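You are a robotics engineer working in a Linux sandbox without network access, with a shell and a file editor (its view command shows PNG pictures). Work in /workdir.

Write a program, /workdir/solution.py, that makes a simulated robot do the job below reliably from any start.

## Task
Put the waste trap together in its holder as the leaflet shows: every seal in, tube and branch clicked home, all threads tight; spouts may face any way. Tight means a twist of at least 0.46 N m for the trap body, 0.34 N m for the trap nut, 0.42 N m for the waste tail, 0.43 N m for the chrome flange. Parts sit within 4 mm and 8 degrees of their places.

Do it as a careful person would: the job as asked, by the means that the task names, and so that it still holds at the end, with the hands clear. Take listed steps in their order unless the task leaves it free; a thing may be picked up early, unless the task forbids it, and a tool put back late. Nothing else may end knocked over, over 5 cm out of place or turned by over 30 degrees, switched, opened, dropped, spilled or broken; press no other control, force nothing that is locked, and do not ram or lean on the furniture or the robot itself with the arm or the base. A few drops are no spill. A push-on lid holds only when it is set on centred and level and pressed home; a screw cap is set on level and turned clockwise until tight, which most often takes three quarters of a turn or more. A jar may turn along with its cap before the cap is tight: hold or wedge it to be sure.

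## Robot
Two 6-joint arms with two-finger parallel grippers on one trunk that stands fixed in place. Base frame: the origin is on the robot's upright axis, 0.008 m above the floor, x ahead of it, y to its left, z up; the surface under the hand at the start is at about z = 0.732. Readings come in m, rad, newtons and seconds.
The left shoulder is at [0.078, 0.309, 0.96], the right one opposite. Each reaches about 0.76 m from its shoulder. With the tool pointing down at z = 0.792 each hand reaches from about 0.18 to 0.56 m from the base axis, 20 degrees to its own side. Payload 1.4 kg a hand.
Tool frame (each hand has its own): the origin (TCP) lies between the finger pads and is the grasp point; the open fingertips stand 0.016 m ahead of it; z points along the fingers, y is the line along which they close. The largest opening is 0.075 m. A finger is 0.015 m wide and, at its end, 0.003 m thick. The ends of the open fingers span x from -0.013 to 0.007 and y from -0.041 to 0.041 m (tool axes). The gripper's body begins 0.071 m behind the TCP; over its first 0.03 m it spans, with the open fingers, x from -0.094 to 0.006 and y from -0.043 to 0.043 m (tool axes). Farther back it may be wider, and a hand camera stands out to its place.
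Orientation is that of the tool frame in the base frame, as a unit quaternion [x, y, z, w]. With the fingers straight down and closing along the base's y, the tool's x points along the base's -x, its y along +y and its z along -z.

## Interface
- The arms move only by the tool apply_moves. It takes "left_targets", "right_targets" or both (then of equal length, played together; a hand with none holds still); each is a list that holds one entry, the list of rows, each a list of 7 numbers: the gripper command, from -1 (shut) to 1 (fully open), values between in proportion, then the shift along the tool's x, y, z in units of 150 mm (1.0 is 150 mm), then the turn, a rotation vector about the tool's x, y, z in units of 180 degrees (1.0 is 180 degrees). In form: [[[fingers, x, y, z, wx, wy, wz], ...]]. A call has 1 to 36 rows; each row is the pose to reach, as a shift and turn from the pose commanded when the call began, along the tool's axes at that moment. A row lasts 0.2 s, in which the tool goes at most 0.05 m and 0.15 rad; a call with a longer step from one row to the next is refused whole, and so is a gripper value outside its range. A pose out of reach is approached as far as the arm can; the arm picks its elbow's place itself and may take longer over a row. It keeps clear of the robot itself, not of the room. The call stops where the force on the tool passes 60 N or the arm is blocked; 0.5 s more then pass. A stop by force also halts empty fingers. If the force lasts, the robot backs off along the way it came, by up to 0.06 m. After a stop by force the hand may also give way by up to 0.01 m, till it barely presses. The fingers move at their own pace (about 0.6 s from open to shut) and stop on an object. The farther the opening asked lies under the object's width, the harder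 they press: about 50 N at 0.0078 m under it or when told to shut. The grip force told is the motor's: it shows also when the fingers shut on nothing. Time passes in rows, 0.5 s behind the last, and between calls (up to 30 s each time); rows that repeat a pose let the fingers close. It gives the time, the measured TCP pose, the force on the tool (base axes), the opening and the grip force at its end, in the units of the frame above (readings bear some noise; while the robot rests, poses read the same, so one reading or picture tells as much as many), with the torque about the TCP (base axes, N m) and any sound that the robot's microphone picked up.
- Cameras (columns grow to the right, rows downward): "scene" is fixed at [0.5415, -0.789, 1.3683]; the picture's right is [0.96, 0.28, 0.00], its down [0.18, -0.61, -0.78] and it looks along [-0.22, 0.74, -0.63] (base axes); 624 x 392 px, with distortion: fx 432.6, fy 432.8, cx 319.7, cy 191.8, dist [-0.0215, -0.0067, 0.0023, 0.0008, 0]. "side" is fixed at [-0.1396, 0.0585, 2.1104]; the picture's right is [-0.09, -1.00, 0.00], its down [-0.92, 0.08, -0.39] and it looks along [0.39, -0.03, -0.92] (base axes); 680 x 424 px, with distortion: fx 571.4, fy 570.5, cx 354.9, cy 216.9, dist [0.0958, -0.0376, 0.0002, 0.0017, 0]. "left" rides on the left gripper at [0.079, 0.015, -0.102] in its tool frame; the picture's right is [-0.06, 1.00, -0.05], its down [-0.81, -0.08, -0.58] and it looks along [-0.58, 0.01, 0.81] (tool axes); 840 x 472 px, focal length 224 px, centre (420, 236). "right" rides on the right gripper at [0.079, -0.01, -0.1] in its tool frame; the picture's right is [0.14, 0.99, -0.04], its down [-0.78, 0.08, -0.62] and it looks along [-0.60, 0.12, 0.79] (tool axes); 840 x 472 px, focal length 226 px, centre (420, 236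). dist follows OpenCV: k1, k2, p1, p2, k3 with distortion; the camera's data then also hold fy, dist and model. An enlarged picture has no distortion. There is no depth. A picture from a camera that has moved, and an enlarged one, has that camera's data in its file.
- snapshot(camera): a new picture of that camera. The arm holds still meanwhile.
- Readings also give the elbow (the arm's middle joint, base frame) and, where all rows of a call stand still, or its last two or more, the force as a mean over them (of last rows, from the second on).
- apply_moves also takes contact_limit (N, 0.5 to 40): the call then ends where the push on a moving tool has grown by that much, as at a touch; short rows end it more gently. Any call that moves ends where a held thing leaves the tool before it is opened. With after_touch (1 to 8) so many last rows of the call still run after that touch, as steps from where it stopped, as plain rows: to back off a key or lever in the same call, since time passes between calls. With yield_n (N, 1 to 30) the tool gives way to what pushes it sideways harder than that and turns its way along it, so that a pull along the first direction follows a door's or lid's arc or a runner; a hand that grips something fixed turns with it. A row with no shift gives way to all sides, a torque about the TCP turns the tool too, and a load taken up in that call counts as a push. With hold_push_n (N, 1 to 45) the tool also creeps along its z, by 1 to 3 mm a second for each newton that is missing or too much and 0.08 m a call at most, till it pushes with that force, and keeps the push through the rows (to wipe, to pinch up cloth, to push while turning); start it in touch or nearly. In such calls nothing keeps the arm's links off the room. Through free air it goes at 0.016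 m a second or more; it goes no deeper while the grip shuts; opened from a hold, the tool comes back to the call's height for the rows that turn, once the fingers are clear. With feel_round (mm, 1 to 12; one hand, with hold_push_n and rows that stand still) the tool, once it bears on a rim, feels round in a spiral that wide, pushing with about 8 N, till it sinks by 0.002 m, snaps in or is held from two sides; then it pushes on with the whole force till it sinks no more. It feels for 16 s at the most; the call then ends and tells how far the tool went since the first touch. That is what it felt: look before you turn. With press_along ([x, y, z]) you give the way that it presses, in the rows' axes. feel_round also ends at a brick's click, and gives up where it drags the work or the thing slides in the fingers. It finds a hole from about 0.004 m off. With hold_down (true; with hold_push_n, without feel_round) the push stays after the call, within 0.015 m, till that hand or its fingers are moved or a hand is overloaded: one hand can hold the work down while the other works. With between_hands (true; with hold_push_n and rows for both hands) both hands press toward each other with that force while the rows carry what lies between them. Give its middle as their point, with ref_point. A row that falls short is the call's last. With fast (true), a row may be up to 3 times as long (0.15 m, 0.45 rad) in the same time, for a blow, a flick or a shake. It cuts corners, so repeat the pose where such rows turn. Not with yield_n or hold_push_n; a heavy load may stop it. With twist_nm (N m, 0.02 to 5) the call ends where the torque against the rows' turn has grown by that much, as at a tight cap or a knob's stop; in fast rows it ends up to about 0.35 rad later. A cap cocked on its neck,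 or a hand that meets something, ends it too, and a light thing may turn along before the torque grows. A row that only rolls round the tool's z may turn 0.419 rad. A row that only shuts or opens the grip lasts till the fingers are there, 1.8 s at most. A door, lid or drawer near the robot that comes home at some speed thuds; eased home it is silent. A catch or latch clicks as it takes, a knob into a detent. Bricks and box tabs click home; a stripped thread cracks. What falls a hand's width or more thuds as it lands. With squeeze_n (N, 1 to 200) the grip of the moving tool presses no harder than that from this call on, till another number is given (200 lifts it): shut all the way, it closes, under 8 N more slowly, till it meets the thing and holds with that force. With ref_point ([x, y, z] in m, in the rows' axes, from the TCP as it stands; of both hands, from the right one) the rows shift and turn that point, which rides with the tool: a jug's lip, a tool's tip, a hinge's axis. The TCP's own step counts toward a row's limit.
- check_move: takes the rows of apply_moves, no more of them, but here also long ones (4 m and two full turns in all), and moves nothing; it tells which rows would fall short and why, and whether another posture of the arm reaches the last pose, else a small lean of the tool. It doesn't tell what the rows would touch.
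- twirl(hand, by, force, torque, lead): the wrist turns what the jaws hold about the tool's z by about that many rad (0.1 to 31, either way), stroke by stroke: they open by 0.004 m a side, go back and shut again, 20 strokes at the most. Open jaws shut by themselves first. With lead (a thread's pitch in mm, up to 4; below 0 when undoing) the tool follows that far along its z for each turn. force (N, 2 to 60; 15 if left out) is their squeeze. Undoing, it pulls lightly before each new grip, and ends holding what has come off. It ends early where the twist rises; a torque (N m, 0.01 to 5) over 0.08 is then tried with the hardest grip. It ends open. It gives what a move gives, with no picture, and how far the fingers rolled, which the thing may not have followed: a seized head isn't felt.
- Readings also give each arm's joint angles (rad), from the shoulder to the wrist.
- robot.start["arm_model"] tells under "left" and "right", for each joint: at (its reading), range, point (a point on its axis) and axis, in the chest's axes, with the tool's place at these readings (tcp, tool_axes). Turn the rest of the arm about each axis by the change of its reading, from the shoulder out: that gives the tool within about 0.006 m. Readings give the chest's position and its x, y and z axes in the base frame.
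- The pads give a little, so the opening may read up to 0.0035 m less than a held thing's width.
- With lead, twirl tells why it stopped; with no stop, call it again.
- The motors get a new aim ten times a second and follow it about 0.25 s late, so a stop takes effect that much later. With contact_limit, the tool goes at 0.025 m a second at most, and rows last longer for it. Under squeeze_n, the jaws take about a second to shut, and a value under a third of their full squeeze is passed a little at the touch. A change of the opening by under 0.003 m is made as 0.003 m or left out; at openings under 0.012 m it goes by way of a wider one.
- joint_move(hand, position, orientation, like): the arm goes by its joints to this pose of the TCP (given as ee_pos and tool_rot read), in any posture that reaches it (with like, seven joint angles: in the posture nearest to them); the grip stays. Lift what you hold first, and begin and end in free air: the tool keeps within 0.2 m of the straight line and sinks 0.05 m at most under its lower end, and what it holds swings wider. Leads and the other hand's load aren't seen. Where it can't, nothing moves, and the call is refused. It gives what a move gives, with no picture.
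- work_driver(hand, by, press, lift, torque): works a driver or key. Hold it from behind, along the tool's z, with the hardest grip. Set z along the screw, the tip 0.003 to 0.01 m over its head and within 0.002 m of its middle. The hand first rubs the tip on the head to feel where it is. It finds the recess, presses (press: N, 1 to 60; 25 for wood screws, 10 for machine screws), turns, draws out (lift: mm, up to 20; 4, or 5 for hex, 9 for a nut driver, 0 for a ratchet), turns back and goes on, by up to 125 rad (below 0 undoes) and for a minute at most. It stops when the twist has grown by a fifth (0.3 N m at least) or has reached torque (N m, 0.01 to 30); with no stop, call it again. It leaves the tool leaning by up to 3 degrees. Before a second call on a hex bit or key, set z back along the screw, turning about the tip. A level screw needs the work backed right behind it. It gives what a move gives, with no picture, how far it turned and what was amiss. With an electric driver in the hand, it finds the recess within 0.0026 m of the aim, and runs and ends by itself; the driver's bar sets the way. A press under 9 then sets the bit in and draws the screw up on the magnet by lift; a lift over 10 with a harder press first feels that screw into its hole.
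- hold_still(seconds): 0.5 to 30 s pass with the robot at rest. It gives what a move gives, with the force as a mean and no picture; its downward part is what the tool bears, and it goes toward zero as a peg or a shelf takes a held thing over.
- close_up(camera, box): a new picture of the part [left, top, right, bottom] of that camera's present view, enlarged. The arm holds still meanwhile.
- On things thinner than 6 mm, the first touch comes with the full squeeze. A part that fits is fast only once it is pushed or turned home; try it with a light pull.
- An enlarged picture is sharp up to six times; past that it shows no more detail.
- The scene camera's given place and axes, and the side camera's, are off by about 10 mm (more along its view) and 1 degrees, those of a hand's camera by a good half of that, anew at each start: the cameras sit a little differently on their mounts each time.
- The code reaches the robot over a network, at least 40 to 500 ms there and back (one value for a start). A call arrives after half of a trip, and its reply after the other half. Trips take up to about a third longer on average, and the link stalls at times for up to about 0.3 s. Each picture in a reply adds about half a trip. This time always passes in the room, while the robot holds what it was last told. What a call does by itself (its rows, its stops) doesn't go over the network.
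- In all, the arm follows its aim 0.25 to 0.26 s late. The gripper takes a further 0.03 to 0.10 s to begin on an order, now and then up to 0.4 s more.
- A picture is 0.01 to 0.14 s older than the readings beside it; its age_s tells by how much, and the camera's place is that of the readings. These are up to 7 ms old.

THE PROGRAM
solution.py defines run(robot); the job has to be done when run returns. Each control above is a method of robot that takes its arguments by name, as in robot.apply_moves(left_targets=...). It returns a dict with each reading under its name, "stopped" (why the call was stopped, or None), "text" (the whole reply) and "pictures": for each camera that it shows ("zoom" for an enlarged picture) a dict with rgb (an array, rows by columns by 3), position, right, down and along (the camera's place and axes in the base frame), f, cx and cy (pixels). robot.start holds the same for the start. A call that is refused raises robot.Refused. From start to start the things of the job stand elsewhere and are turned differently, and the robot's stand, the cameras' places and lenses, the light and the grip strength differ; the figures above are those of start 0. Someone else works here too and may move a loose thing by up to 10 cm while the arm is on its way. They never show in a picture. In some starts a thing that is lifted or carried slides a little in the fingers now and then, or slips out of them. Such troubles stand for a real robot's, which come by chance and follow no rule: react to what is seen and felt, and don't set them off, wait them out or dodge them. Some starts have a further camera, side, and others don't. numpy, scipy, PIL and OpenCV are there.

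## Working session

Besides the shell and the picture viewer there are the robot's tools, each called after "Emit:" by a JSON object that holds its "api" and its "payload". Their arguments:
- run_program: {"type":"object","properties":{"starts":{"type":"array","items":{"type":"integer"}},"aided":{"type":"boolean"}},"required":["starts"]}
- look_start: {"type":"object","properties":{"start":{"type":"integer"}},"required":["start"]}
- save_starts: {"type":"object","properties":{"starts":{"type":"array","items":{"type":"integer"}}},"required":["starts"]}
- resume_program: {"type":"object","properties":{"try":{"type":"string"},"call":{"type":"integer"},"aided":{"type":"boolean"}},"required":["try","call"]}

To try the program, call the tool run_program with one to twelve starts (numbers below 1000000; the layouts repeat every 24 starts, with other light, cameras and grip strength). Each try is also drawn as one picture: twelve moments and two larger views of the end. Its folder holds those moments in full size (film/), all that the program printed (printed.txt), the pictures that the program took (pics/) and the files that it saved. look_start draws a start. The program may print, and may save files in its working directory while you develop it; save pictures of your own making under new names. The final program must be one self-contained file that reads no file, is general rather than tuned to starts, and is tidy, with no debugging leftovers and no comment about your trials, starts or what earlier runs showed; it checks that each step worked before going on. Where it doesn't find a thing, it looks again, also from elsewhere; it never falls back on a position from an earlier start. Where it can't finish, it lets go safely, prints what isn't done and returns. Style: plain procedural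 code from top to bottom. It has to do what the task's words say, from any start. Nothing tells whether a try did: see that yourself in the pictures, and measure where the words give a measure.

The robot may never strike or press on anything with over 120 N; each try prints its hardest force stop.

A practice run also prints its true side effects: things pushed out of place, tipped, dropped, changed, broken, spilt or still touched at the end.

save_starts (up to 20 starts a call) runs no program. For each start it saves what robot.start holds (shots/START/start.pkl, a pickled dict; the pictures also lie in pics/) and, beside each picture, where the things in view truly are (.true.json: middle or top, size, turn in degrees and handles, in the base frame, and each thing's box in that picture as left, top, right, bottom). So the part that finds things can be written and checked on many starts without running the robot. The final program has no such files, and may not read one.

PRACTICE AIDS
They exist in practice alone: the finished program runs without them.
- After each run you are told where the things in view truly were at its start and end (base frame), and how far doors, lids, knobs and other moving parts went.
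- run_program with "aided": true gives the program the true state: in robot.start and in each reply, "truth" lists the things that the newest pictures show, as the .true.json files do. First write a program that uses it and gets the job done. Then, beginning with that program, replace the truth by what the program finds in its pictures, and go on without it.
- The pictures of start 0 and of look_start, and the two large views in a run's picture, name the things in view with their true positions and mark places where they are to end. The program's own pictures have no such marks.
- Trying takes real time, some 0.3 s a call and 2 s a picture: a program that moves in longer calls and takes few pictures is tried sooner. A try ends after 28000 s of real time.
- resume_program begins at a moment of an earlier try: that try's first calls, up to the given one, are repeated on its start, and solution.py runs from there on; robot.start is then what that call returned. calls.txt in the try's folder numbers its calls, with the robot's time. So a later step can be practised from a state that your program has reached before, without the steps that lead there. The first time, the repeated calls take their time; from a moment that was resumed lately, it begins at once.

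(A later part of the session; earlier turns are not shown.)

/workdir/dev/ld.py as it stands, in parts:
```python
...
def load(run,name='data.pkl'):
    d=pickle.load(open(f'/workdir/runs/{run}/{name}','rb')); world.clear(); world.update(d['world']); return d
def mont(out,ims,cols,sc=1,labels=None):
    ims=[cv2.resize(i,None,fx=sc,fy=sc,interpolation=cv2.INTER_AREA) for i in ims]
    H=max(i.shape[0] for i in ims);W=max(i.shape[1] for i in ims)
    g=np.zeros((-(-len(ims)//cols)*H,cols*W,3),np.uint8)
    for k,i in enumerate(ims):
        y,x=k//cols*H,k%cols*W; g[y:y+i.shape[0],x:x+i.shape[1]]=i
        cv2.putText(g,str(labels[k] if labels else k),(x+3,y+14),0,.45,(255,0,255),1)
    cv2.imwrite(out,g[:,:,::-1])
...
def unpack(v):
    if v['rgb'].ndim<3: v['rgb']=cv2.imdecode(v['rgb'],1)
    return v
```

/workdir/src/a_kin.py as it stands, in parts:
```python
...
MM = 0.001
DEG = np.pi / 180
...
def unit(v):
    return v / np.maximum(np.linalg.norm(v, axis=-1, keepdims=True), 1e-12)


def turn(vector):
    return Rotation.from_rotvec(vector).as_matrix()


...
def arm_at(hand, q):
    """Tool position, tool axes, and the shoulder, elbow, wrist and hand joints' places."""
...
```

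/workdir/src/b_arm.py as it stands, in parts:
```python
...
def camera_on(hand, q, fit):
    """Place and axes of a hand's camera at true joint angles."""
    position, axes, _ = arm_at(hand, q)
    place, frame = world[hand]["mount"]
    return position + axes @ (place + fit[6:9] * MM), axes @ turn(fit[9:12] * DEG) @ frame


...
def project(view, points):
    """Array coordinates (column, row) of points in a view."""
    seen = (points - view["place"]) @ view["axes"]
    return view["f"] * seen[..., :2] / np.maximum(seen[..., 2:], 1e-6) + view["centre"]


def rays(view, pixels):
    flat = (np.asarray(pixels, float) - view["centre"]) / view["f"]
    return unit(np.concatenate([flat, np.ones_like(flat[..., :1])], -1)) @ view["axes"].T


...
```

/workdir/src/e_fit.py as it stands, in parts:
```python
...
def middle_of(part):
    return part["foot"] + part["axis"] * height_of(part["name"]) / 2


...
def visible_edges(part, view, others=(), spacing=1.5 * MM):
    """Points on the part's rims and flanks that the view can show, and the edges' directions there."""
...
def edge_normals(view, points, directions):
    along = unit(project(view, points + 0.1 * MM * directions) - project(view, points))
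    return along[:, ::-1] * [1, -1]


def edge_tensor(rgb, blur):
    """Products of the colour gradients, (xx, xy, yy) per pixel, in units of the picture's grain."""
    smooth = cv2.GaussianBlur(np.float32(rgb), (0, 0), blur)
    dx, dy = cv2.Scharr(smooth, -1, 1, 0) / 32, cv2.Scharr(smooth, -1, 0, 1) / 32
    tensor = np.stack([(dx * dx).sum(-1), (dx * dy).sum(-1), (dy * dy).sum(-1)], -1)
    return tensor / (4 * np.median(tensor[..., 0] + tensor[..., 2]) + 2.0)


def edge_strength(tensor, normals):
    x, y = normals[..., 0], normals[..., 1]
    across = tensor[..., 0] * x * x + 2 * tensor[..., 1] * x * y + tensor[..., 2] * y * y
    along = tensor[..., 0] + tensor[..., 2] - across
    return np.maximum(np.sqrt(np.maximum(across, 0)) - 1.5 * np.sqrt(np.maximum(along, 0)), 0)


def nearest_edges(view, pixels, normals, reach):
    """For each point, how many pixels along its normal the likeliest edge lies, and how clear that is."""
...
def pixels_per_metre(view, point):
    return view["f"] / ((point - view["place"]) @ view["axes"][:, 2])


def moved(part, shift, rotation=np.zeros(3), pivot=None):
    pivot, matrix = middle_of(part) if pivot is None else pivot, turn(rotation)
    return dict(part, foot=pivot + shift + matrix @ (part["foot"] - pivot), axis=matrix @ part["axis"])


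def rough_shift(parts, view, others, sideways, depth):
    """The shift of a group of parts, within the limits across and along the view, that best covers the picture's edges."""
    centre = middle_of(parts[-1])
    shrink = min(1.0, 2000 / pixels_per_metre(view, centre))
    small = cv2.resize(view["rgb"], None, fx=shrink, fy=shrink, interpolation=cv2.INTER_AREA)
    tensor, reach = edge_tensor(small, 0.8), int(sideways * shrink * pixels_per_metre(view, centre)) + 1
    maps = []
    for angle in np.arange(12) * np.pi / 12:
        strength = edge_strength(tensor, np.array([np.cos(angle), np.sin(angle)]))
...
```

Emit:
{"api": "run_program", "payload": {"starts": [0,1,2,3,4,5,6,7,8,9,10,11], "aided": true}}

```text
start 0: the program ran to its end; ended at 80 s after 52 calls; force stops 0; side effects: none; picture: runs/008_start0/film.png
truly, at the start (base frame, m): black cup seal middle [0.354, 0.116, 0.753], turned -95.0 degrees; red pipe seal middle [0.469, 0.196, 0.753], turned -106.0 degrees; yellow slip ring middle [0.292, -0.231, 0.753], turned -83.0 degrees; blue washer middle [0.368, -0.338, 0.753], turned 91.0 degrees; overflow collar middle [0.471, -0.38, 0.753], turned -71.0 degrees; orange sink seal middle [0.379, 0.215, 0.754], turned -108.0 degrees; basin stopper middle [0.462, 0.126, 0.757], turned 157.0 degrees; trap body middle [0.453, -0.124, 0.775], turned -47.0 degrees; dip tube middle [0.563, 0.231, 0.759], turned -1.0 degrees; trap nut middle [0.309, -0.168, 0.755], turned -14.0 degrees; hose branch middle [0.526, 0.086, 0.771], turned -9.0 degrees; waste tail middle [0.463, 0.345, 0.764], turned -130.0 degrees; chrome flange middle [0.352, -0.079, 0.757], turned 10.0 degrees; trap cup middle [0.459, -0.029, 0.769], turned -101.0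 degrees; green work board middle [0.417, -0.021, 0.745], turned -101.0 degrees; numbered head middle [0.643, 0.528, 0.841], turned -101.0 degrees
truly, at the end (base frame, m): black cup seal middle [0.354, 0.116, 0.753], turned -95.0 degrees; red pipe seal middle [0.469, 0.196, 0.753], turned -106.0 degrees; yellow slip ring middle [0.292, -0.231, 0.753], turned -83.0 degrees; blue washer middle [0.368, -0.338, 0.753], turned 91.0 degrees; overflow collar middle [0.471, -0.38, 0.753], turned -71.0 degrees; orange sink seal middle [0.379, 0.215, 0.754], turned -108.0 degrees; basin stopper middle [0.462, 0.126, 0.757], turned 157.0 degrees; trap body middle [0.453, -0.124, 0.775], turned -47.0 degrees; dip tube middle [0.563, 0.231, 0.759], turned -1.0 degrees; trap nut middle [0.309, -0.168, 0.755], turned -14.0 degrees; hose branch middle [0.526, 0.086, 0.771], turned -9.0 degrees; waste tail middle [0.463, 0.345, 0.764], turned -130.0 degrees; chrome flange middle [0.352, -0.079, 0.757], turned 10.0 degrees
/workdir/runs/008_start0 True 2

start 1: the program ran to its end; ended at 77 s after 52 calls; force stops 0; side effects: none; picture: runs/008_start1/film.png
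truly, at the start (base frame, m): black cup seal middle [0.468, 0.067, 0.757], turned -88.0 degrees; red pipe seal middle [0.575, 0.152, 0.757], turned -90.0 degrees; yellow slip ring middle [0.414, -0.285, 0.757], turned 69.0 degrees; blue washer middle [0.5, -0.389, 0.757], turned 98.0 degrees; overflow collar middle [0.577, -0.43, 0.757], turned -177.0 degrees; orange sink seal middle [0.478, 0.164, 0.758], turned -114.0 degrees; basin stopper middle [0.664, 0.26, 0.761], turned -2.0 degrees; trap body middle [0.398, 0.0, 0.779], turned 30.0 degrees; dip tube middle [0.725, 0.091, 0.763], turned -132.0 degrees; trap nut middle [0.577, -0.224, 0.759], turned -39.0 degrees; hose branch middle [0.406, -0.149, 0.775], turned -70.0 degrees; waste tail middle [0.546, 0.283, 0.768], turned -39.0 degrees; chrome flange middle [0.342, -0.351, 0.761], turned -30.0 degrees; green work board middle [0.535, -0.071, 0.749], turned -98.0 degrees; trap cup middle [0.577, -0.078, 0.773], turned -98.0 degrees
truly, at the end (base frame, m): black cup seal middle [0.468, 0.067, 0.757], turned -88.0 degrees; red pipe seal middle [0.575, 0.152, 0.757], turned -90.0 degrees; yellow slip ring middle [0.414, -0.285, 0.757], turned 69.0 degrees; blue washer middle [0.5, -0.389, 0.757], turned 98.0 degrees; overflow collar middle [0.577, -0.43, 0.757], turned -177.0 degrees; orange sink seal middle [0.478, 0.164, 0.758], turned -114.0 degrees; basin stopper middle [0.664, 0.26, 0.761], turned -2.0 degrees; trap body middle [0.398, 0.0, 0.779], turned 30.0 degrees; dip tube middle [0.725, 0.091, 0.763], turned -132.0 degrees; trap nut middle [0.577, -0.224, 0.759], turned -39.0 degrees; hose branch middle [0.406, -0.149, 0.775], turned -70.0 degrees; waste tail middle [0.546, 0.283, 0.768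], turned -39.0 degrees; chrome flange middle [0.342, -0.351, 0.761], turned -30.0 degrees
/workdir/runs/008_start1 True 2

start 2: the program ran to its end; ended at 78 s after 52 calls; force stops 0; side effects: none; picture: runs/008_start2/film.png
truly, at the start (base frame, m): black cup seal middle [0.288, 0.15, 0.752], turned -68.0 degrees; red pipe seal middle [0.369, -0.192, 0.754], turned -83.0 degrees; yellow slip ring middle [0.361, 0.271, 0.752], turned 104.0 degrees; blue washer middle [0.485, -0.26, 0.752], turned 115.0 degrees; overflow collar middle [0.554, 0.019, 0.752], turned 3.0 degrees; orange sink seal middle [0.271, 0.249, 0.753], turned -65.0 degrees; basin stopper middle [0.346, 0.323, 0.756], turned 172.0 degrees; trap body middle [0.444, -0.068, 0.775], turned 38.0 degrees; dip tube middle [0.421, 0.227, 0.758], turned -69.0 degrees; trap nut middle [0.486, -0.149, 0.754], turned 29.0 degrees; hose branch middle [0.483, 0.36, 0.77], turned -131.0 degrees; waste tail middle [0.36, 0.169, 0.763], turned -79.0 degrees; chrome flange middle [0.284, 0.056, 0.756], turned 3.0 degrees; trap cup middle [0.447, 0.058, 0.768], turned -77.0 degrees; green work board middle [0.405, 0.049, 0.745], turned -77.0 degrees; leaflet middle [0.696, 0.074, 0.864], turned -78.0 degrees
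truly, at the end (base frame, m): black cup seal middle [0.288, 0.15, 0.752], turned -68.0 degrees; red pipe seal middle [0.369, -0.192, 0.754], turned -83.0 degrees; yellow slip ring middle [0.361, 0.271, 0.752], turned 104.0 degrees; blue washer middle [0.485, -0.26, 0.752], turned 115.0 degrees; overflow collar middle [0.554, 0.019, 0.752], turned 3.0 degrees; orange sink seal middle [0.271, 0.249, 0.753], turned -65.0 degrees; basin stopper middle [0.346, 0.323, 0.756], turned 172.0 degrees; trap body middle [0.444, -0.068, 0.775], turned 38.0 degrees; dip tube middle [0.421, 0.227, 0.758], turned -69.0 degrees; trap nut middle [0.486, -0.149, 0.754], turned 29.0 degrees; hose branch middle [0.483, 0.36, 0.77], turned -131.0 degrees; waste tail middle [0.36, 0.169, 0.763], turned -79.0 degrees; chrome flange middle [0.284, 0.056, 0.756], turned 3.0 degrees; numbered head middle [0.393, 0.642, 0.841], turned -77.0 degrees; tamper guard middle [0.393, 0.642, 0.839], turned -77.0 degrees; scrap tray middle [0.464, 0.528, 0.742], turned -88.0 degrees
/workdir/runs/008_start2 True 2

start 3: the program ran to its end; ended at 76 s after 52 calls; force stops 0; side effects: none; picture: runs/008_start3/film.png
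truly, at the start (base frame, m): black cup seal middle [0.462, 0.212, 0.77], turned -91.0 degrees; red pipe seal middle [0.413, -0.141, 0.77], turned 76.0 degrees; yellow slip ring middle [0.574, 0.294, 0.77], turned 53.0 degrees; blue washer middle [0.48, 0.309, 0.77], turned -126.0 degrees; overflow collar middle [0.611, -0.23, 0.77], turned -174.0 degrees; orange sink seal middle [0.493, -0.242, 0.771], turned -115.0 degrees; basin stopper middle [0.507, 0.4, 0.774], turned 60.0 degrees; trap body middle [0.502, -0.088, 0.792], turned -98.0 degrees; dip tube middle [0.673, 0.227, 0.776], turned -116.0 degrees; trap nut middle [0.354, -0.252, 0.772], turned 63.0 degrees; hose branch middle [0.648, 0.365, 0.788], turned 107.0 degrees; waste tail middle [0.638, 0.161, 0.781], turned 11.0 degrees; chrome flange middle [0.449, 0.038, 0.774], turned -177.0 degrees; green work board middle [0.533, 0.075, 0.762], turned -99.0 degrees; trap cup middle [0.575, 0.068, 0.786], turned -99.0 degrees
truly, at the end (base frame, m): black cup seal middle [0.462, 0.212, 0.77], turned -91.0 degrees; red pipe seal middle [0.413, -0.141, 0.77], turned 76.0 degrees; yellow slip ring middle [0.574, 0.294, 0.77], turned 53.0 degrees; blue washer middle [0.48, 0.309, 0.77], turned -126.0 degrees; overflow collar middle [0.611, -0.23, 0.77], turned -174.0 degrees; orange sink seal middle [0.493, -0.242, 0.771], turned -115.0 degrees; basin stopper middle [0.507, 0.4, 0.774], turned 60.0 degrees; trap body middle [0.502, -0.088, 0.792], turned -98.0 degrees; dip tube middle [0.673, 0.227, 0.776], turned -116.0 degrees; trap nut middle [0.354, -0.252, 0.772], turned 63.0 degrees; hose branch middle [0.648, 0.365, 0.788], turned 107.0 degrees; waste tail middle [0.638, 0.161, 0.781], turned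 11.0 degrees; chrome flange middle [0.449, 0.038, 0.774], turned -177.0 degrees
/workdir/runs/008_start3 True 2

start 4: the program ran to its end; ended at 77 s after 52 calls; force stops 0; side effects: none; picture: runs/008_start4/film.png
truly, at the start (base frame, m): black cup seal middle [0.418, 0.21, 0.754], turned 74.0 degrees; red pipe seal middle [0.363, -0.143, 0.755], turned 95.0 degrees; yellow slip ring middle [0.522, 0.296, 0.754], turned 52.0 degrees; blue washer middle [0.449, -0.245, 0.754], turned 96.0 degrees; overflow collar middle [0.609, -0.015, 0.754], turned 17.0 degrees; orange sink seal middle [0.433, 0.307, 0.755], turned -89.0 degrees; basin stopper middle [0.597, 0.401, 0.758], turned -108.0 degrees; trap body middle [0.514, -0.063, 0.777], turned 128.0 degrees; dip tube middle [0.609, 0.172, 0.76], turned 142.0 degrees; trap nut middle [0.38, 0.025, 0.756], turned -103.0 degrees; hose branch middle [0.542, 0.21, 0.772], turned -110.0 degrees; waste tail middle [0.361, -0.246, 0.765], turned -175.0 degrees; chrome flange middle [0.377, 0.354, 0.758], turned -160.0 degrees; green work board middle [0.484, 0.073, 0.747], turned -98.0 degrees; trap cup middle [0.526, 0.067, 0.77], turned -98.0 degrees
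truly, at the end (base frame, m): black cup seal middle [0.418, 0.21, 0.754], turned 74.0 degrees; red pipe seal middle [0.363, -0.143, 0.755], turned 95.0 degrees; yellow slip ring middle [0.522, 0.296, 0.754], turned 52.0 degrees; blue washer middle [0.449, -0.245, 0.754], turned 96.0 degrees; overflow collar middle [0.609, -0.015, 0.754], turned 17.0 degrees; orange sink seal middle [0.433, 0.307, 0.755], turned -89.0 degrees; basin stopper middle [0.597, 0.401, 0.758], turned -108.0 degrees; trap body middle [0.462, -0.119, 0.777], turned 137.0 degrees; dip tube middle [0.602, 0.178, 0.761], turned 140.0 degrees; trap nut middle [0.38, 0.025, 0.756], turned -103.0 degrees; hose branch middle [0.542, 0.21, 0.772], turned -110.0 degrees; waste tail middle [0.361, -0.246, 0.765], turned -175.0 degrees; chrome flange middle [0.377, 0.354, 0.758], turned -160.0 degrees
/workdir/runs/008_start4 True 2

start 5: the program ran to its end; ended at 84 s after 52 calls; force stops 0; side effects: none; picture: runs/008_start5/film.png
truly, at the start (base frame, m): black cup seal middle [0.415, 0.199, 0.752], turned -81.0 degrees; red pipe seal middle [0.462, -0.151, 0.753], turned 96.0 degrees; yellow slip ring middle [0.499, 0.311, 0.752], turned 96.0 degrees; blue washer middle [0.573, -0.23, 0.752], turned 94.0 degrees; overflow collar middle [0.678, -0.193, 0.752], turned 26.0 degrees; orange sink seal middle [0.402, 0.298, 0.753], turned 104.0 degrees; basin stopper middle [0.586, 0.442, 0.756], turned -57.0 degrees; trap body middle [0.572, -0.059, 0.775], turned 152.0 degrees; dip tube middle [0.587, 0.313, 0.758], turned -162.0 degrees; trap nut middle [0.43, 0.067, 0.754], turned 21.0 degrees; hose branch middle [0.493, 0.432, 0.77], turned -127.0 degrees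; waste tail middle [0.647, 0.245, 0.763], turned -48.0 degrees; chrome flange middle [0.435, -0.22, 0.756], turned 139.0 degrees; green work board middle [0.521, 0.086, 0.745], turned -83.0 degrees; trap cup middle [0.563, 0.091, 0.768], turned -83.0 degrees
truly, at the end (base frame, m): black cup seal middle [0.415, 0.199, 0.752], turned -81.0 degrees; red pipe seal middle [0.462, -0.151, 0.753], turned 96.0 degrees; yellow slip ring middle [0.499, 0.311, 0.752], turned 96.0 degrees; blue washer middle [0.573, -0.23, 0.752], turned 94.0 degrees; overflow collar middle [0.678, -0.193, 0.752], turned 26.0 degrees; orange sink seal middle [0.402, 0.298, 0.753], turned 104.0 degrees; basin stopper middle [0.586, 0.442, 0.756], turned -57.0 degrees; trap body middle [0.572, -0.059, 0.775], turned 152.0 degrees; dip tube middle [0.587, 0.313, 0.758], turned -162.0 degrees; trap nut middle [0.43, 0.067, 0.754], turned 21.0 degrees; hose branch middle [0.493, 0.432, 0.77], turned -127.0 degrees; waste tail middle [0.647, 0.245, 0.763], turned -48.0 degrees; chrome flange middle [0.435, -0.22, 0.756], turned 139.0 degrees; numbered head middle [0.564, 0.678, 0.841], turned -83.0 degrees; tamper guard middle [0.564, 0.678, 0.839], turned -83.0 degrees
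/workdir/runs/008_start5 True 2

start 6: the program ran to its end; ended at 75 s after 52 calls; force stops 0; side effects: none; picture: runs/008_start6/film.png
truly, at the start (base frame, m): black cup seal middle [0.387, 0.19, 0.765], turned 96.0 degrees; red pipe seal middle [0.471, 0.3, 0.766], turned -92.0 degrees; yellow slip ring middle [0.425, -0.161, 0.765], turned 109.0 degrees; blue washer middle [0.533, -0.239, 0.765], turned 119.0 degrees; overflow collar middle [0.662, -0.178, 0.765], turned -80.0 degrees; orange sink seal middle [0.377, 0.292, 0.766], turned 113.0 degrees; basin stopper middle [0.566, 0.201, 0.769], turned -128.0 degrees; trap body middle [0.52, -0.053, 0.788], turned -50.0 degrees; dip tube middle [0.376, 0.094, 0.771], turned 173.0 degrees; trap nut middle [0.435, -0.071, 0.767], turned -37.0 degrees; hose branch middle [0.605, 0.37, 0.783], turned 19.0 degrees; waste tail middle [0.335, 0.405, 0.776], turned 37.0 degrees; chrome flange middle [0.409, -0.296, 0.769], turned -172.0 degrees; green work board middle [0.487, 0.077, 0.758], turned -83.0 degrees; trap cup middle [0.529, 0.081, 0.781], turned -83.0 degrees
truly, at the end (base frame, m): black cup seal middle [0.387, 0.19, 0.765], turned 96.0 degrees; red pipe seal middle [0.471, 0.3, 0.766], turned -92.0 degrees; yellow slip ring middle [0.425, -0.161, 0.765], turned 109.0 degrees; blue washer middle [0.533, -0.239, 0.765], turned 119.0 degrees; overflow collar middle [0.662, -0.178, 0.765], turned -80.0 degrees; orange sink seal middle [0.377, 0.292, 0.766], turned 113.0 degrees; basin stopper middle [0.566, 0.201, 0.769], turned -128.0 degrees; trap body middle [0.52, -0.053, 0.788], turned -50.0 degrees; dip tube middle [0.376, 0.094, 0.771], turned 173.0 degrees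; trap nut middle [0.435, -0.071, 0.767], turned -37.0 degrees; hose branch middle [0.605, 0.37, 0.783], turned 19.0 degrees; waste tail middle [0.335, 0.405, 0.776], turned 37.0 degrees; chrome flange middle [0.409, -0.296, 0.769], turned -172.0 degrees; numbered head middle [0.537, 0.668, 0.854], turned -83.0 degrees; tamper guard middle [0.537, 0.668, 0.852], turned -83.0 degrees
/workdir/runs/008_start6 True 2

start 7: the program ran to its end; ended at 76 s after 52 calls; force stops 0; side effects: none; picture: runs/008_start7/film.png
truly, at the start (base frame, m): black cup seal middle [0.304, 0.112, 0.754], turned 114.0 degrees; red pipe seal middle [0.393, 0.218, 0.754], turned 77.0 degrees; yellow slip ring middle [0.329, -0.243, 0.754], turned -87.0 degrees; blue washer middle [0.432, -0.324, 0.754], turned 99.0 degrees; overflow collar middle [0.556, -0.109, 0.754], turned -114.0 degrees; orange sink seal middle [0.295, 0.21, 0.755], turned 120.0 degrees; basin stopper middle [0.463, 0.359, 0.758], turned 162.0 degrees; trap body middle [0.441, -0.214, 0.776], turned 57.0 degrees; dip tube middle [0.333, 0.039, 0.76], turned 151.0 degrees; trap nut middle [0.291, -0.18, 0.756], turned 1.0 degrees; hose branch middle [0.505, 0.094, 0.772], turned 41.0 degrees; waste tail middle [0.493, 0.295, 0.765], turned 71.0 degrees; chrome flange middle [0.278, -0.367, 0.758], turned 83.0 degrees; numbered head middle [0.47, 0.582, 0.842], turned -85.0 degrees; tamper guard middle [0.47, 0.582, 0.841], turned -85.0 degrees; scrap tray middle [0.467, 0.469, 0.744], turned -91.0 degrees
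truly, at the end (base frame, m): black cup seal middle [0.304, 0.112, 0.754], turned 114.0 degrees; red pipe seal middle [0.393, 0.218, 0.754], turned 77.0 degrees; yellow slip ring middle [0.329, -0.243, 0.754], turned -87.0 degrees; blue washer middle [0.432, -0.324, 0.754], turned 99.0 degrees; overflow collar middle [0.556, -0.109, 0.754], turned -114.0 degrees; orange sink seal middle [0.295, 0.21, 0.755], turned 120.0 degrees; basin stopper middle [0.463, 0.359, 0.758], turned 162.0 degrees; trap body middle [0.441, -0.214, 0.776], turned 57.0 degrees; dip tube middle [0.333, 0.039, 0.76], turned 151.0 degrees; trap nut middle [0.291, -0.18, 0.756], turned 1.0 degrees; hose branch middle [0.505, 0.094, 0.772], turned 41.0 degrees; waste tail middle [0.493, 0.295, 0.765], turned 71.0 degrees; chrome flange middle [0.278, -0.367, 0.758], turned 83.0 degrees; numbered head middle [0.47, 0.582, 0.842], turned -85.0 degrees; tamper guard middle [0.47, 0.582, 0.841], turned -85.0 degrees; scrap tray middle [0.467, 0.469, 0.744], turned -91.0 degrees
/workdir/runs/008_start7 True 2

start 8: the program ran to its end; ended at 76 s after 52 calls; force stops 0; side effects: none; picture: runs/008_start8/film.png
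truly, at the start (base frame, m): black cup seal middle [0.33, 0.051, 0.761], turned -116.0 degrees; red pipe seal middle [0.281, -0.3, 0.762], turned 84.0 degrees; yellow slip ring middle [0.438, 0.139, 0.761], turned 66.0 degrees; blue washer middle [0.359, -0.401, 0.761], turned -93.0 degrees; overflow collar middle [0.536, -0.384, 0.761], turned 143.0 degrees; orange sink seal middle [0.341, 0.152, 0.762], turned -75.0 degrees; basin stopper middle [0.5, 0.05, 0.765], turned 13.0 degrees; trap body middle [0.416, -0.261, 0.784], turned 135.0 degrees; dip tube middle [0.525, 0.269, 0.767], turned 99.0 degrees; trap nut middle [0.323, -0.04, 0.763], turned 95.0 degrees; hose branch middle [0.31, -0.132, 0.779], turned 135.0 degrees; waste tail middle [0.434, 0.226, 0.772], turned -84.0 degrees; chrome flange middle [0.227, -0.363, 0.765], turned 175.0 degrees; green work board middle [0.399, -0.083, 0.754], turned -98.0 degrees; trap cup middle [0.441, -0.088, 0.777], turned -98.0 degrees
truly, at the end (base frame, m): black cup seal middle [0.33, 0.051, 0.761], turned -116.0 degrees; red pipe seal middle [0.281, -0.3, 0.762], turned 84.0 degrees; yellow slip ring middle [0.438, 0.139, 0.761], turned 66.0 degrees; blue washer middle [0.359, -0.401, 0.761], turned -93.0 degrees; overflow collar middle [0.536, -0.384, 0.761], turned 143.0 degrees; orange sink seal middle [0.341, 0.152, 0.762], turned -75.0 degrees; basin stopper middle [0.5, 0.05, 0.765], turned 13.0 degrees; trap body middle [0.416, -0.261, 0.784], turned 135.0 degrees; dip tube middle [0.525, 0.269, 0.767], turned 99.0 degrees; trap nut middle [0.323, -0.04, 0.763], turned 95.0 degrees; hose branch middle [0.31, -0.132, 0.779], turned 135.0 degrees; waste tail middle [0.434, 0.226, 0.772], turned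 -84.0 degrees; chrome flange middle [0.227, -0.363, 0.765], turned 175.0 degrees; numbered head middle [0.593, 0.479, 0.85], turned -98.0 degrees; tamper guard middle [0.593, 0.479, 0.848], turned -98.0 degrees
/workdir/runs/008_start8 True 2

start 9: the program ran to its end; ended at 98 s after 52 calls; force stops 0; side effects: none; picture: runs/008_start9/film.png
truly, at the start (base frame, m): black cup seal middle [0.472, 0.133, 0.765], turned -99.0 degrees; red pipe seal middle [0.584, 0.217, 0.766], turned 57.0 degrees; yellow slip ring middle [0.418, -0.218, 0.765], turned 54.0 degrees; blue washer middle [0.488, 0.235, 0.765], turned -108.0 degrees; overflow collar middle [0.593, -0.331, 0.765], turned 87.0 degrees; orange sink seal middle [0.49, -0.322, 0.766], turned -113.0 degrees; basin stopper middle [0.751, 0.238, 0.769], turned -111.0 degrees; trap body middle [0.467, -0.11, 0.788], turned 2.0 degrees; dip tube middle [0.471, 0.039, 0.771], turned 160.0 degrees; trap nut middle [0.347, -0.281, 0.767], turned -1.0 degrees; hose branch middle [0.396, 0.024, 0.783], turned -142.0 degrees; waste tail middle [0.572, 0.294, 0.776], turned 167.0 degrees; chrome flange middle [0.638, 0.105, 0.769], turned 46.0 degrees; green work board middle [0.538, -0.005, 0.758], turned -99.0 degrees; trap cup middle [0.58, -0.012, 0.781], turned -99.0 degrees
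truly, at the end (base frame, m): black cup seal middle [0.472, 0.133, 0.765], turned -99.0 degrees; red pipe seal middle [0.584, 0.217, 0.766], turned 57.0 degrees; yellow slip ring middle [0.418, -0.218, 0.765], turned 54.0 degrees; blue washer middle [0.488, 0.235, 0.765], turned -108.0 degrees; overflow collar middle [0.593, -0.331, 0.765], turned 87.0 degrees; orange sink seal middle [0.49, -0.322, 0.766], turned -113.0 degrees; basin stopper middle [0.751, 0.238, 0.769], turned -111.0 degrees; trap body middle [0.467, -0.11, 0.788], turned 2.0 degrees; dip tube middle [0.471, 0.039, 0.771], turned 160.0 degrees; trap nut middle [0.347, -0.281, 0.767], turned -1.0 degrees; hose branch middle [0.396, 0.024, 0.783], turned -142.0 degrees; waste tail middle [0.572, 0.294, 0.776], turned 167.0 degrees; chrome flange middle [0.638, 0.105, 0.769], turned 46.0 degrees
/workdir/runs/008_start9 True 2

start 10: the program ran to its end; ended at 95 s after 52 calls; force stops 0; side effects: none; picture: runs/008_start10/film.png
truly, at the start (base frame, m): black cup seal middle [0.439, 0.206, 0.77], turned 98.0 degrees; red pipe seal middle [0.419, -0.151, 0.77], turned -100.0 degrees; yellow slip ring middle [0.533, 0.302, 0.77], turned 89.0 degrees; blue washer middle [0.435, 0.306, 0.77], turned -77.0 degrees; overflow collar middle [0.628, -0.22, 0.77], turned -71.0 degrees; orange sink seal middle [0.507, -0.243, 0.771], turned -73.0 degrees; basin stopper middle [0.474, 0.143, 0.774], turned 71.0 degrees; trap body middle [0.56, -0.091, 0.792], turned 24.0 degrees; dip tube middle [0.563, 0.207, 0.776], turned 172.0 degrees; trap nut middle [0.384, 0.067, 0.772], turned 125.0 degrees; hose branch middle [0.591, 0.422, 0.788], turned 145.0 degrees; waste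 tail middle [0.487, 0.438, 0.781], turned -47.0 degrees; chrome flange middle [0.353, -0.279, 0.774], turned 154.0 degrees
truly, at the end (base frame, m): black cup seal middle [0.439, 0.206, 0.77], turned 98.0 degrees; red pipe seal middle [0.419, -0.151, 0.77], turned -100.0 degrees; yellow slip ring middle [0.533, 0.302, 0.77], turned 89.0 degrees; blue washer middle [0.435, 0.306, 0.77], turned -77.0 degrees; overflow collar middle [0.628, -0.22, 0.77], turned -71.0 degrees; orange sink seal middle [0.507, -0.243, 0.771], turned -73.0 degrees; basin stopper middle [0.474, 0.143, 0.774], turned 71.0 degrees; trap body middle [0.56, -0.091, 0.792], turned 24.0 degrees; dip tube middle [0.563, 0.207, 0.776], turned 172.0 degrees; trap nut middle [0.384, 0.067, 0.772], turned 125.0 degrees; hose branch middle [0.591, 0.422, 0.788], turned 145.0 degrees; waste tail middle [0.487, 0.438, 0.781], turned -47.0 degrees; chrome flange middle [0.353, -0.279, 0.774], turned 154.0 degrees
/workdir/runs/008_start10 True 2

start 11: the program ran to its end; ended at 79 s after 52 calls; force stops 0; side effects: none; picture: runs/008_start11/film.png
truly, at the start (base frame, m): black cup seal middle [0.427, 0.185, 0.759], turned 82.0 degrees; red pipe seal middle [0.483, -0.167, 0.759], turned -56.0 degrees; yellow slip ring middle [0.503, 0.292, 0.76], turned 124.0 degrees; blue washer middle [0.408, 0.277, 0.759], turned -76.0 degrees; overflow collar middle [0.713, -0.212, 0.759], turned 174.0 degrees; orange sink seal middle [0.594, -0.242, 0.76], turned -82.0 degrees; basin stopper middle [0.492, 0.108, 0.762], turned -135.0 degrees; trap body middle [0.45, -0.01, 0.781], turned -29.0 degrees; dip tube middle [0.558, 0.416, 0.765], turned 71.0 degrees; trap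 nut middle [0.554, -0.119, 0.761], turned -151.0 degrees; hose branch middle [0.363, 0.411, 0.777], turned 12.0 degrees; waste tail middle [0.649, 0.177, 0.77], turned 77.0 degrees; chrome flange middle [0.476, -0.26, 0.763], turned 6.0 degrees; green work board middle [0.532, 0.072, 0.751], turned -81.0 degrees; trap cup middle [0.574, 0.079, 0.775], turned -81.0 degrees
truly, at the end (base frame, m): black cup seal middle [0.427, 0.185, 0.759], turned 82.0 degrees; red pipe seal middle [0.483, -0.167, 0.759], turned -56.0 degrees; yellow slip ring middle [0.503, 0.292, 0.76], turned 124.0 degrees; blue washer middle [0.408, 0.277, 0.759], turned -76.0 degrees; overflow collar middle [0.713, -0.212, 0.759], turned 174.0 degrees; orange sink seal middle [0.594, -0.242, 0.76], turned -82.0 degrees; basin stopper middle [0.492, 0.108, 0.762], turned -135.0 degrees; trap body middle [0.45, -0.01, 0.781], turned -29.0 degrees; dip tube middle [0.558, 0.416, 0.765], turned 71.0 degrees; trap nut middle [0.554, -0.119, 0.761], turned -151.0 degrees; hose branch middle [0.363, 0.411, 0.777], turned 12.0 degrees; waste tail middle [0.649, 0.177, 0.77], turned 77.0 degrees; chrome flange middle [0.476, -0.26, 0.763], turned 6.0 degrees; numbered head middle [0.554, 0.665, 0.847], turned -81.0 degrees; tamper guard middle [0.554, 0.665, 0.846], turned -81.0 degrees
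/workdir/runs/008_start11 True 2
```

```bash
cd /workdir; ls runs; du -sh runs/*_start3/*
```

```text
003_start0
005_start0
006_start0
006_start2
007_start0
007_start16
008_start0
008_start1
008_start10
008_start11
008_start2
008_start3
008_start4
008_start5
008_start6
008_start7
008_start8
008_start9
4.0K	runs/008_start3/calls.txt
17M	runs/008_start3/data.pkl
3.3M	runs/008_start3/film
1.6M	runs/008_start3/film.png
17M	runs/008_start3/pics
4.0K	runs/008_start3/printed.txt
20K	runs/008_start3/solution.py
```

```bash
cd /workdir; rm -rf runs/008_*/pics; cat > dev/t1.py <<'EOF'
exec(open('/workdir/dev/ld.py').read())
ims=[]
for s in (0,3,7):
    d=load(f'008_start{s}')
    for v in d['close'][:2]: ims.append(unpack(v)['rgb']); print(v['rgb'].shape,v['f'],v['gap'])
mont('dev/a.png',ims,2,0.9)
EOF
python3 dev/t1.py
```

```text
(472, 840, 3) 738.1 0.0751
(472, 840, 3) 738.1 0.0294
(472, 840, 3) 753.1 0.0749
(472, 840, 3) 753.1 0.0304
(472, 840, 3) 727.5 0.0751
(472, 840, 3) 727.5 0.03
```

View /workdir/dev/a.png

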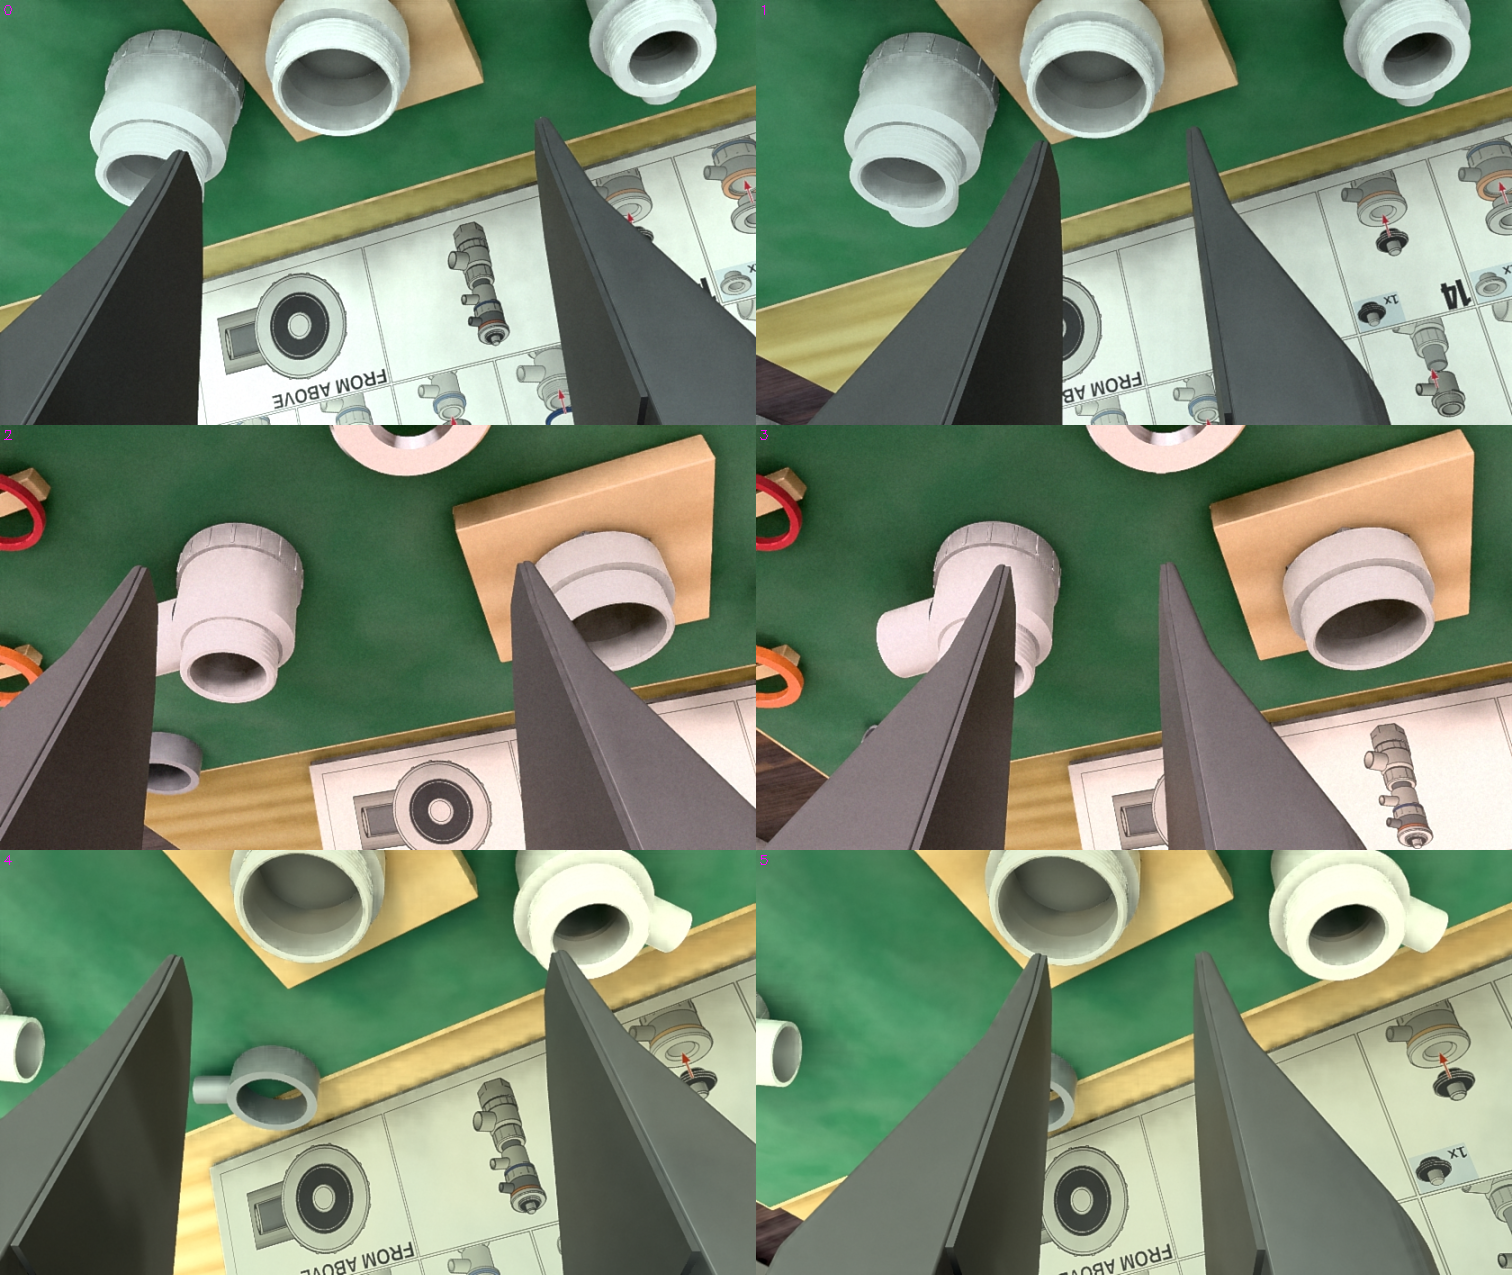

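```bash
cd /workdir; python3 - <<'EOF'
s=open('src/e_fit.py').read()
i=s.index('def rough_shift')
s=s[:i]+'''def edge_maps(view, shrink):
    """For twelve directions, how much clearer than its surroundings an edge is at each pixel of the shrunk picture."""
    small = cv2.resize(view["rgb"], None, fx=shrink, fy=shrink, interpolation=cv2.INTER_AREA)
    tensor, maps = edge_tensor(small, 0.8), []
    for angle in np.arange(12) * np.pi / 12:
        strength = edge_strength(tensor, np.float32([np.cos(angle), np.sin(angle)]))
        strength = strength / (strength + 2)
        maps.append(cv2.GaussianBlur(strength, (0, 0), 0.8) - cv2.GaussianBlur(strength, (0, 0), 5))
    return maps


def direction_bins(view, points, directions):
    normals = edge_normals(view, points, directions)
    return np.round(np.arctan2(normals[..., 1], normals[..., 0]) * 12 / np.pi).astype(int) % 12


def rough_shift(view, points, directions, sideways, depth):
    """The shift of some edges, within the limits across and along the view, that best covers the picture's edges."""
    if len(points) < 10:
        return np.zeros(3)
    centre = points.mean(0)
    shrink = min(1.0, 2000 / pixels_per_metre(view, centre))
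    reach = int(sideways * shrink * pixels_per_metre(view, centre)) + 1
    maps = [np.pad(one, reach + 40) for one in edge_maps(view, shrink)]
    last_pixel = np.array(maps[0].shape[::-1]) - 2 * reach - 1
    bins, offsets = direction_bins(view, points, directions), np.arange(-reach, reach + 1)
    likely = 1 - 0.2 * (offsets[:, None] ** 2 + offsets ** 2) / reach ** 2
    line, best = unit(centre - view["place"]), (-np.inf, np.zeros(3))
    for farther in np.linspace(-depth, depth, 2 * int(depth / (0.012 * np.linalg.norm(centre - view["place"]))) + 3):
        pixels = np.round((project(view, points + farther * line) + 0.5) * shrink - 0.5).astype(int) + 40
        total = np.zeros_like(likely)
        for (column, row), direction in zip(np.clip(pixels, 0, last_pixel), bins):
            total += maps[direction][row:row + len(offsets), column:column + len(offsets)]
        total *= likely * (1 - 0.1 * (farther / depth) ** 2)
        row, column = np.unravel_index(total.argmax(), total.shape)
        if total.max() > best[0]:
            there = centre + farther * line
            across = view["axes"][:, :2] @ offsets[[column, row]] / (shrink * pixels_per_metre(view, there))
            best = (total.max(), farther * line + across)
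    return best[1]


def fit_edges(sightings, pivot, shift_spread, tilt_spread, reaches=(1.5, 1.0, 0.7, 0.5, 0.4)):
    """Shift and turn about the pivot that bring edges (view, points, directions) onto those in the pictures.

    The third result is the share of the edges that were found.
    """
    spread, total = np.r_[np.broadcast_to(shift_spread, 3), np.broadcast_to(tilt_spread, 3)], np.zeros(6)
    sightings = [sighting for sighting in sightings if len(sighting[1]) >= 10]
    if not sightings:
        return total[:3], total[3:], 0.0
    for reach in reaches:
        matrix, slopes, misses, weights = turn(total[3:]), [], [], []
        for view, points, directions in sightings:
            levers, scale = (points - pivot) @ matrix.T, pixels_per_metre(view, pivot)
            points = pivot + total[:3] + levers
            pixels, normals = project(view, points), edge_normals(view, points, directions @ matrix.T)
            miss, clear = nearest_edges(view, pixels, normals, max(reach * MM * scale, 1.0 + reach))
            slope = np.transpose([((project(view, points + 1e-5 * e) - pixels) * normals).sum(1) * 1e5 for e in np.eye(3)])
            blur = max(0.35 * reach * MM * scale, 0.5)
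            slopes.append(np.c_[slope, np.cross(levers, slope)] / blur)
            misses.append(miss / blur)
            weights.append(clear)
        slopes, misses, weights, step = np.concatenate(slopes), np.concatenate(misses), np.concatenate(weights), np.zeros(6)
        for _ in range(4):
            weighted = slopes * (0.3 * weights / (1 + (misses - slopes @ step) ** 2) ** 2)[:, None]
            step = np.linalg.solve(weighted.T @ slopes + np.diag(spread ** -2.0), weighted.T @ misses - total / spread ** 2)
        total += step
    return total[:3], total[3:], float(np.mean(np.minimum(2 * weights, 1) * (np.abs(misses - slopes @ step) < 1.5)))


def group_edges(parts, view, others, spacing=1.5 * MM):
    edges = [visible_edges(part, view, [p for p in (*parts, *others) if p is not part], spacing) for part in parts]
    return np.concatenate([e[0] for e in edges]), np.concatenate([e[1] for e in edges])


def refine(parts, views, others=(), shift_spread=5 * MM, tilt_spread=0.5 * DEG, **options):
    """Move a rigid group of parts onto the edges in the views. Returns it and the share of its edges that were found."""
    pivot = middle_of(parts[-1])
    sightings = [(view, *group_edges(parts, view, others)) for view in views]
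    shift, rotation, share = fit_edges(sightings, pivot, shift_spread, tilt_spread, **options)
    return [moved(part, shift, rotation, pivot) for part in parts], share


def measure(parts, view, others=(), sideways=8 * MM, depth=8 * MM, tilt_spread=0.5 * DEG):
    """Find a rigid group of parts near where it is expected in a view."""
    shift = rough_shift(view, *group_edges(parts, view, others, 2 * MM), sideways, depth)
    return refine([moved(part, shift) for part in parts], [view], others, tilt_spread=tilt_spread)
'''
s=s.replace("    return along[:, ::-1] * [1, -1]","    return along[..., ::-1] * [1, -1]")
s=s.replace("    return tensor / (4 * np.median(tensor[..., 0] + tensor[..., 2]) + 2.0)","    return tensor / np.float32(4 * np.median(tensor[::3, ::3, 0] + tensor[::3, ::3, 2]) + 2.0)")
open('src/e_fit.py','w').write(s)
s=open('src/b_arm.py').read()
s=s.replace("    return position + axes @ (place + fit[6:9] * MM), axes @ turn(fit[9:12] * DEG) @ frame","    axes = axes @ turn(fit[9:12] * DEG)\n    return position + axes @ (place + fit[6:9] * MM), axes @ frame")
open('src/b_arm.py','w').write(s)
EOF
cat > dev/t2.py <<'EOF'
exec(open('/workdir/dev/ld.py').read())
# triangulate hand-picked silhouette points in start 3 (left camera), both gaps, both fingers
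d=load('008_start3'); A,B=[unpack(v) for v in d['close'][:2]]
def tri(obs):
    M=[];b=[]
    for v,side,px in obs:
        p,R,_=arm_at(v['hand'],v['q']); c=(v['place']-p)@R; r=rays(v,np.array(px))@R
        m=np.array([1,side,1]); c=c*m-[0,v['gap']/2,0]; r=r*m
        P=np.eye(3)-np.outer(r,r); M.append(P); b.append(P@c)
    return np.linalg.lstsq(np.vstack(M),np.concatenate(b),rcond=None)[0]*1000
f=lambda x,y,k:((x-756*k)/.9,(y-425)/.9)
print('apex',tri([(A,-1,f(141,566,0)),(A,1,f(527,561,0)),(B,-1,f(1004,565,1)),(B,1,f(1167,562,1))]))
print('inner kink',tri([(A,-1,f(158,606,0)),(A,1,f(511,603,0)),(B,-1,f(1016,604,1)),(B,1,f(1159,604,1))]))
print('outer kink',tri([(A,-1,f(67,662,0)),(A,1,f(596,657,0)),(B,-1,f(952,662,1)),(B,1,f(1214,657,1))]))
EOF
python3 dev/t2.py
```

```text
apex [ 28.536  -7.122 -23.983]
inner kink [ 21.578  -8.197 -24.199]
outer kink [ 25.926  -2.025 -41.181]
```

```bash
cd /workdir; cat > dev/t2.py <<'EOF'
exec(open('/workdir/dev/ld.py').read())
from scipy.optimize import least_squares
d=load('008_start3'); A,B=[unpack(v) for v in d['close'][:2]]
f=lambda x,y,k:((x-756*k)/.9,(y-425)/.9)
O=[[(A,-1,f(141,566,0)),(A,1,f(527,561,0)),(B,-1,f(1004,565,1)),(B,1,f(1167,562,1))],
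[(A,-1,f(158,606,0)),(A,1,f(511,603,0)),(B,-1,f(1016,604,1)),(B,1,f(1159,604,1))],
[(A,-1,f(67,662,0)),(A,1,f(596,657,0)),(B,-1,f(952,662,1)),(B,1,f(1214,657,1))]]
def res(x):
    r=[]
    for k,obs in enumerate(O):
        for v,side,px in obs:
            p,R,_=arm_at(v['hand'],v['q']); X=(x[3*k:3*k+3]*MM+[0,v['gap']/2,0])*[1,side,1]+[0,x[9]*MM,0]
            r.append(project(v,p+R@X)-px)
    return np.concatenate(r)
s=least_squares(res,[5,1,15,-3,0,15,7,4,-5,0]); print(s.x,s.fun)
EOF
python3 dev/t2.py
```

```text
[  6.869   0.783   8.6    -3.465  -0.59    8.968   4.519   7.434 -17.156  -6.48 ] [-0.103 -0.817  1.196  0.746  1.685 -0.826  0.315  0.839  0.559 -1.194  2.918  0.606  2.448  0.58  -0.116 -0.027  1.022 -3.859 -2.146  3.695 -4.868 -3.389 -1.44   3.173]
```

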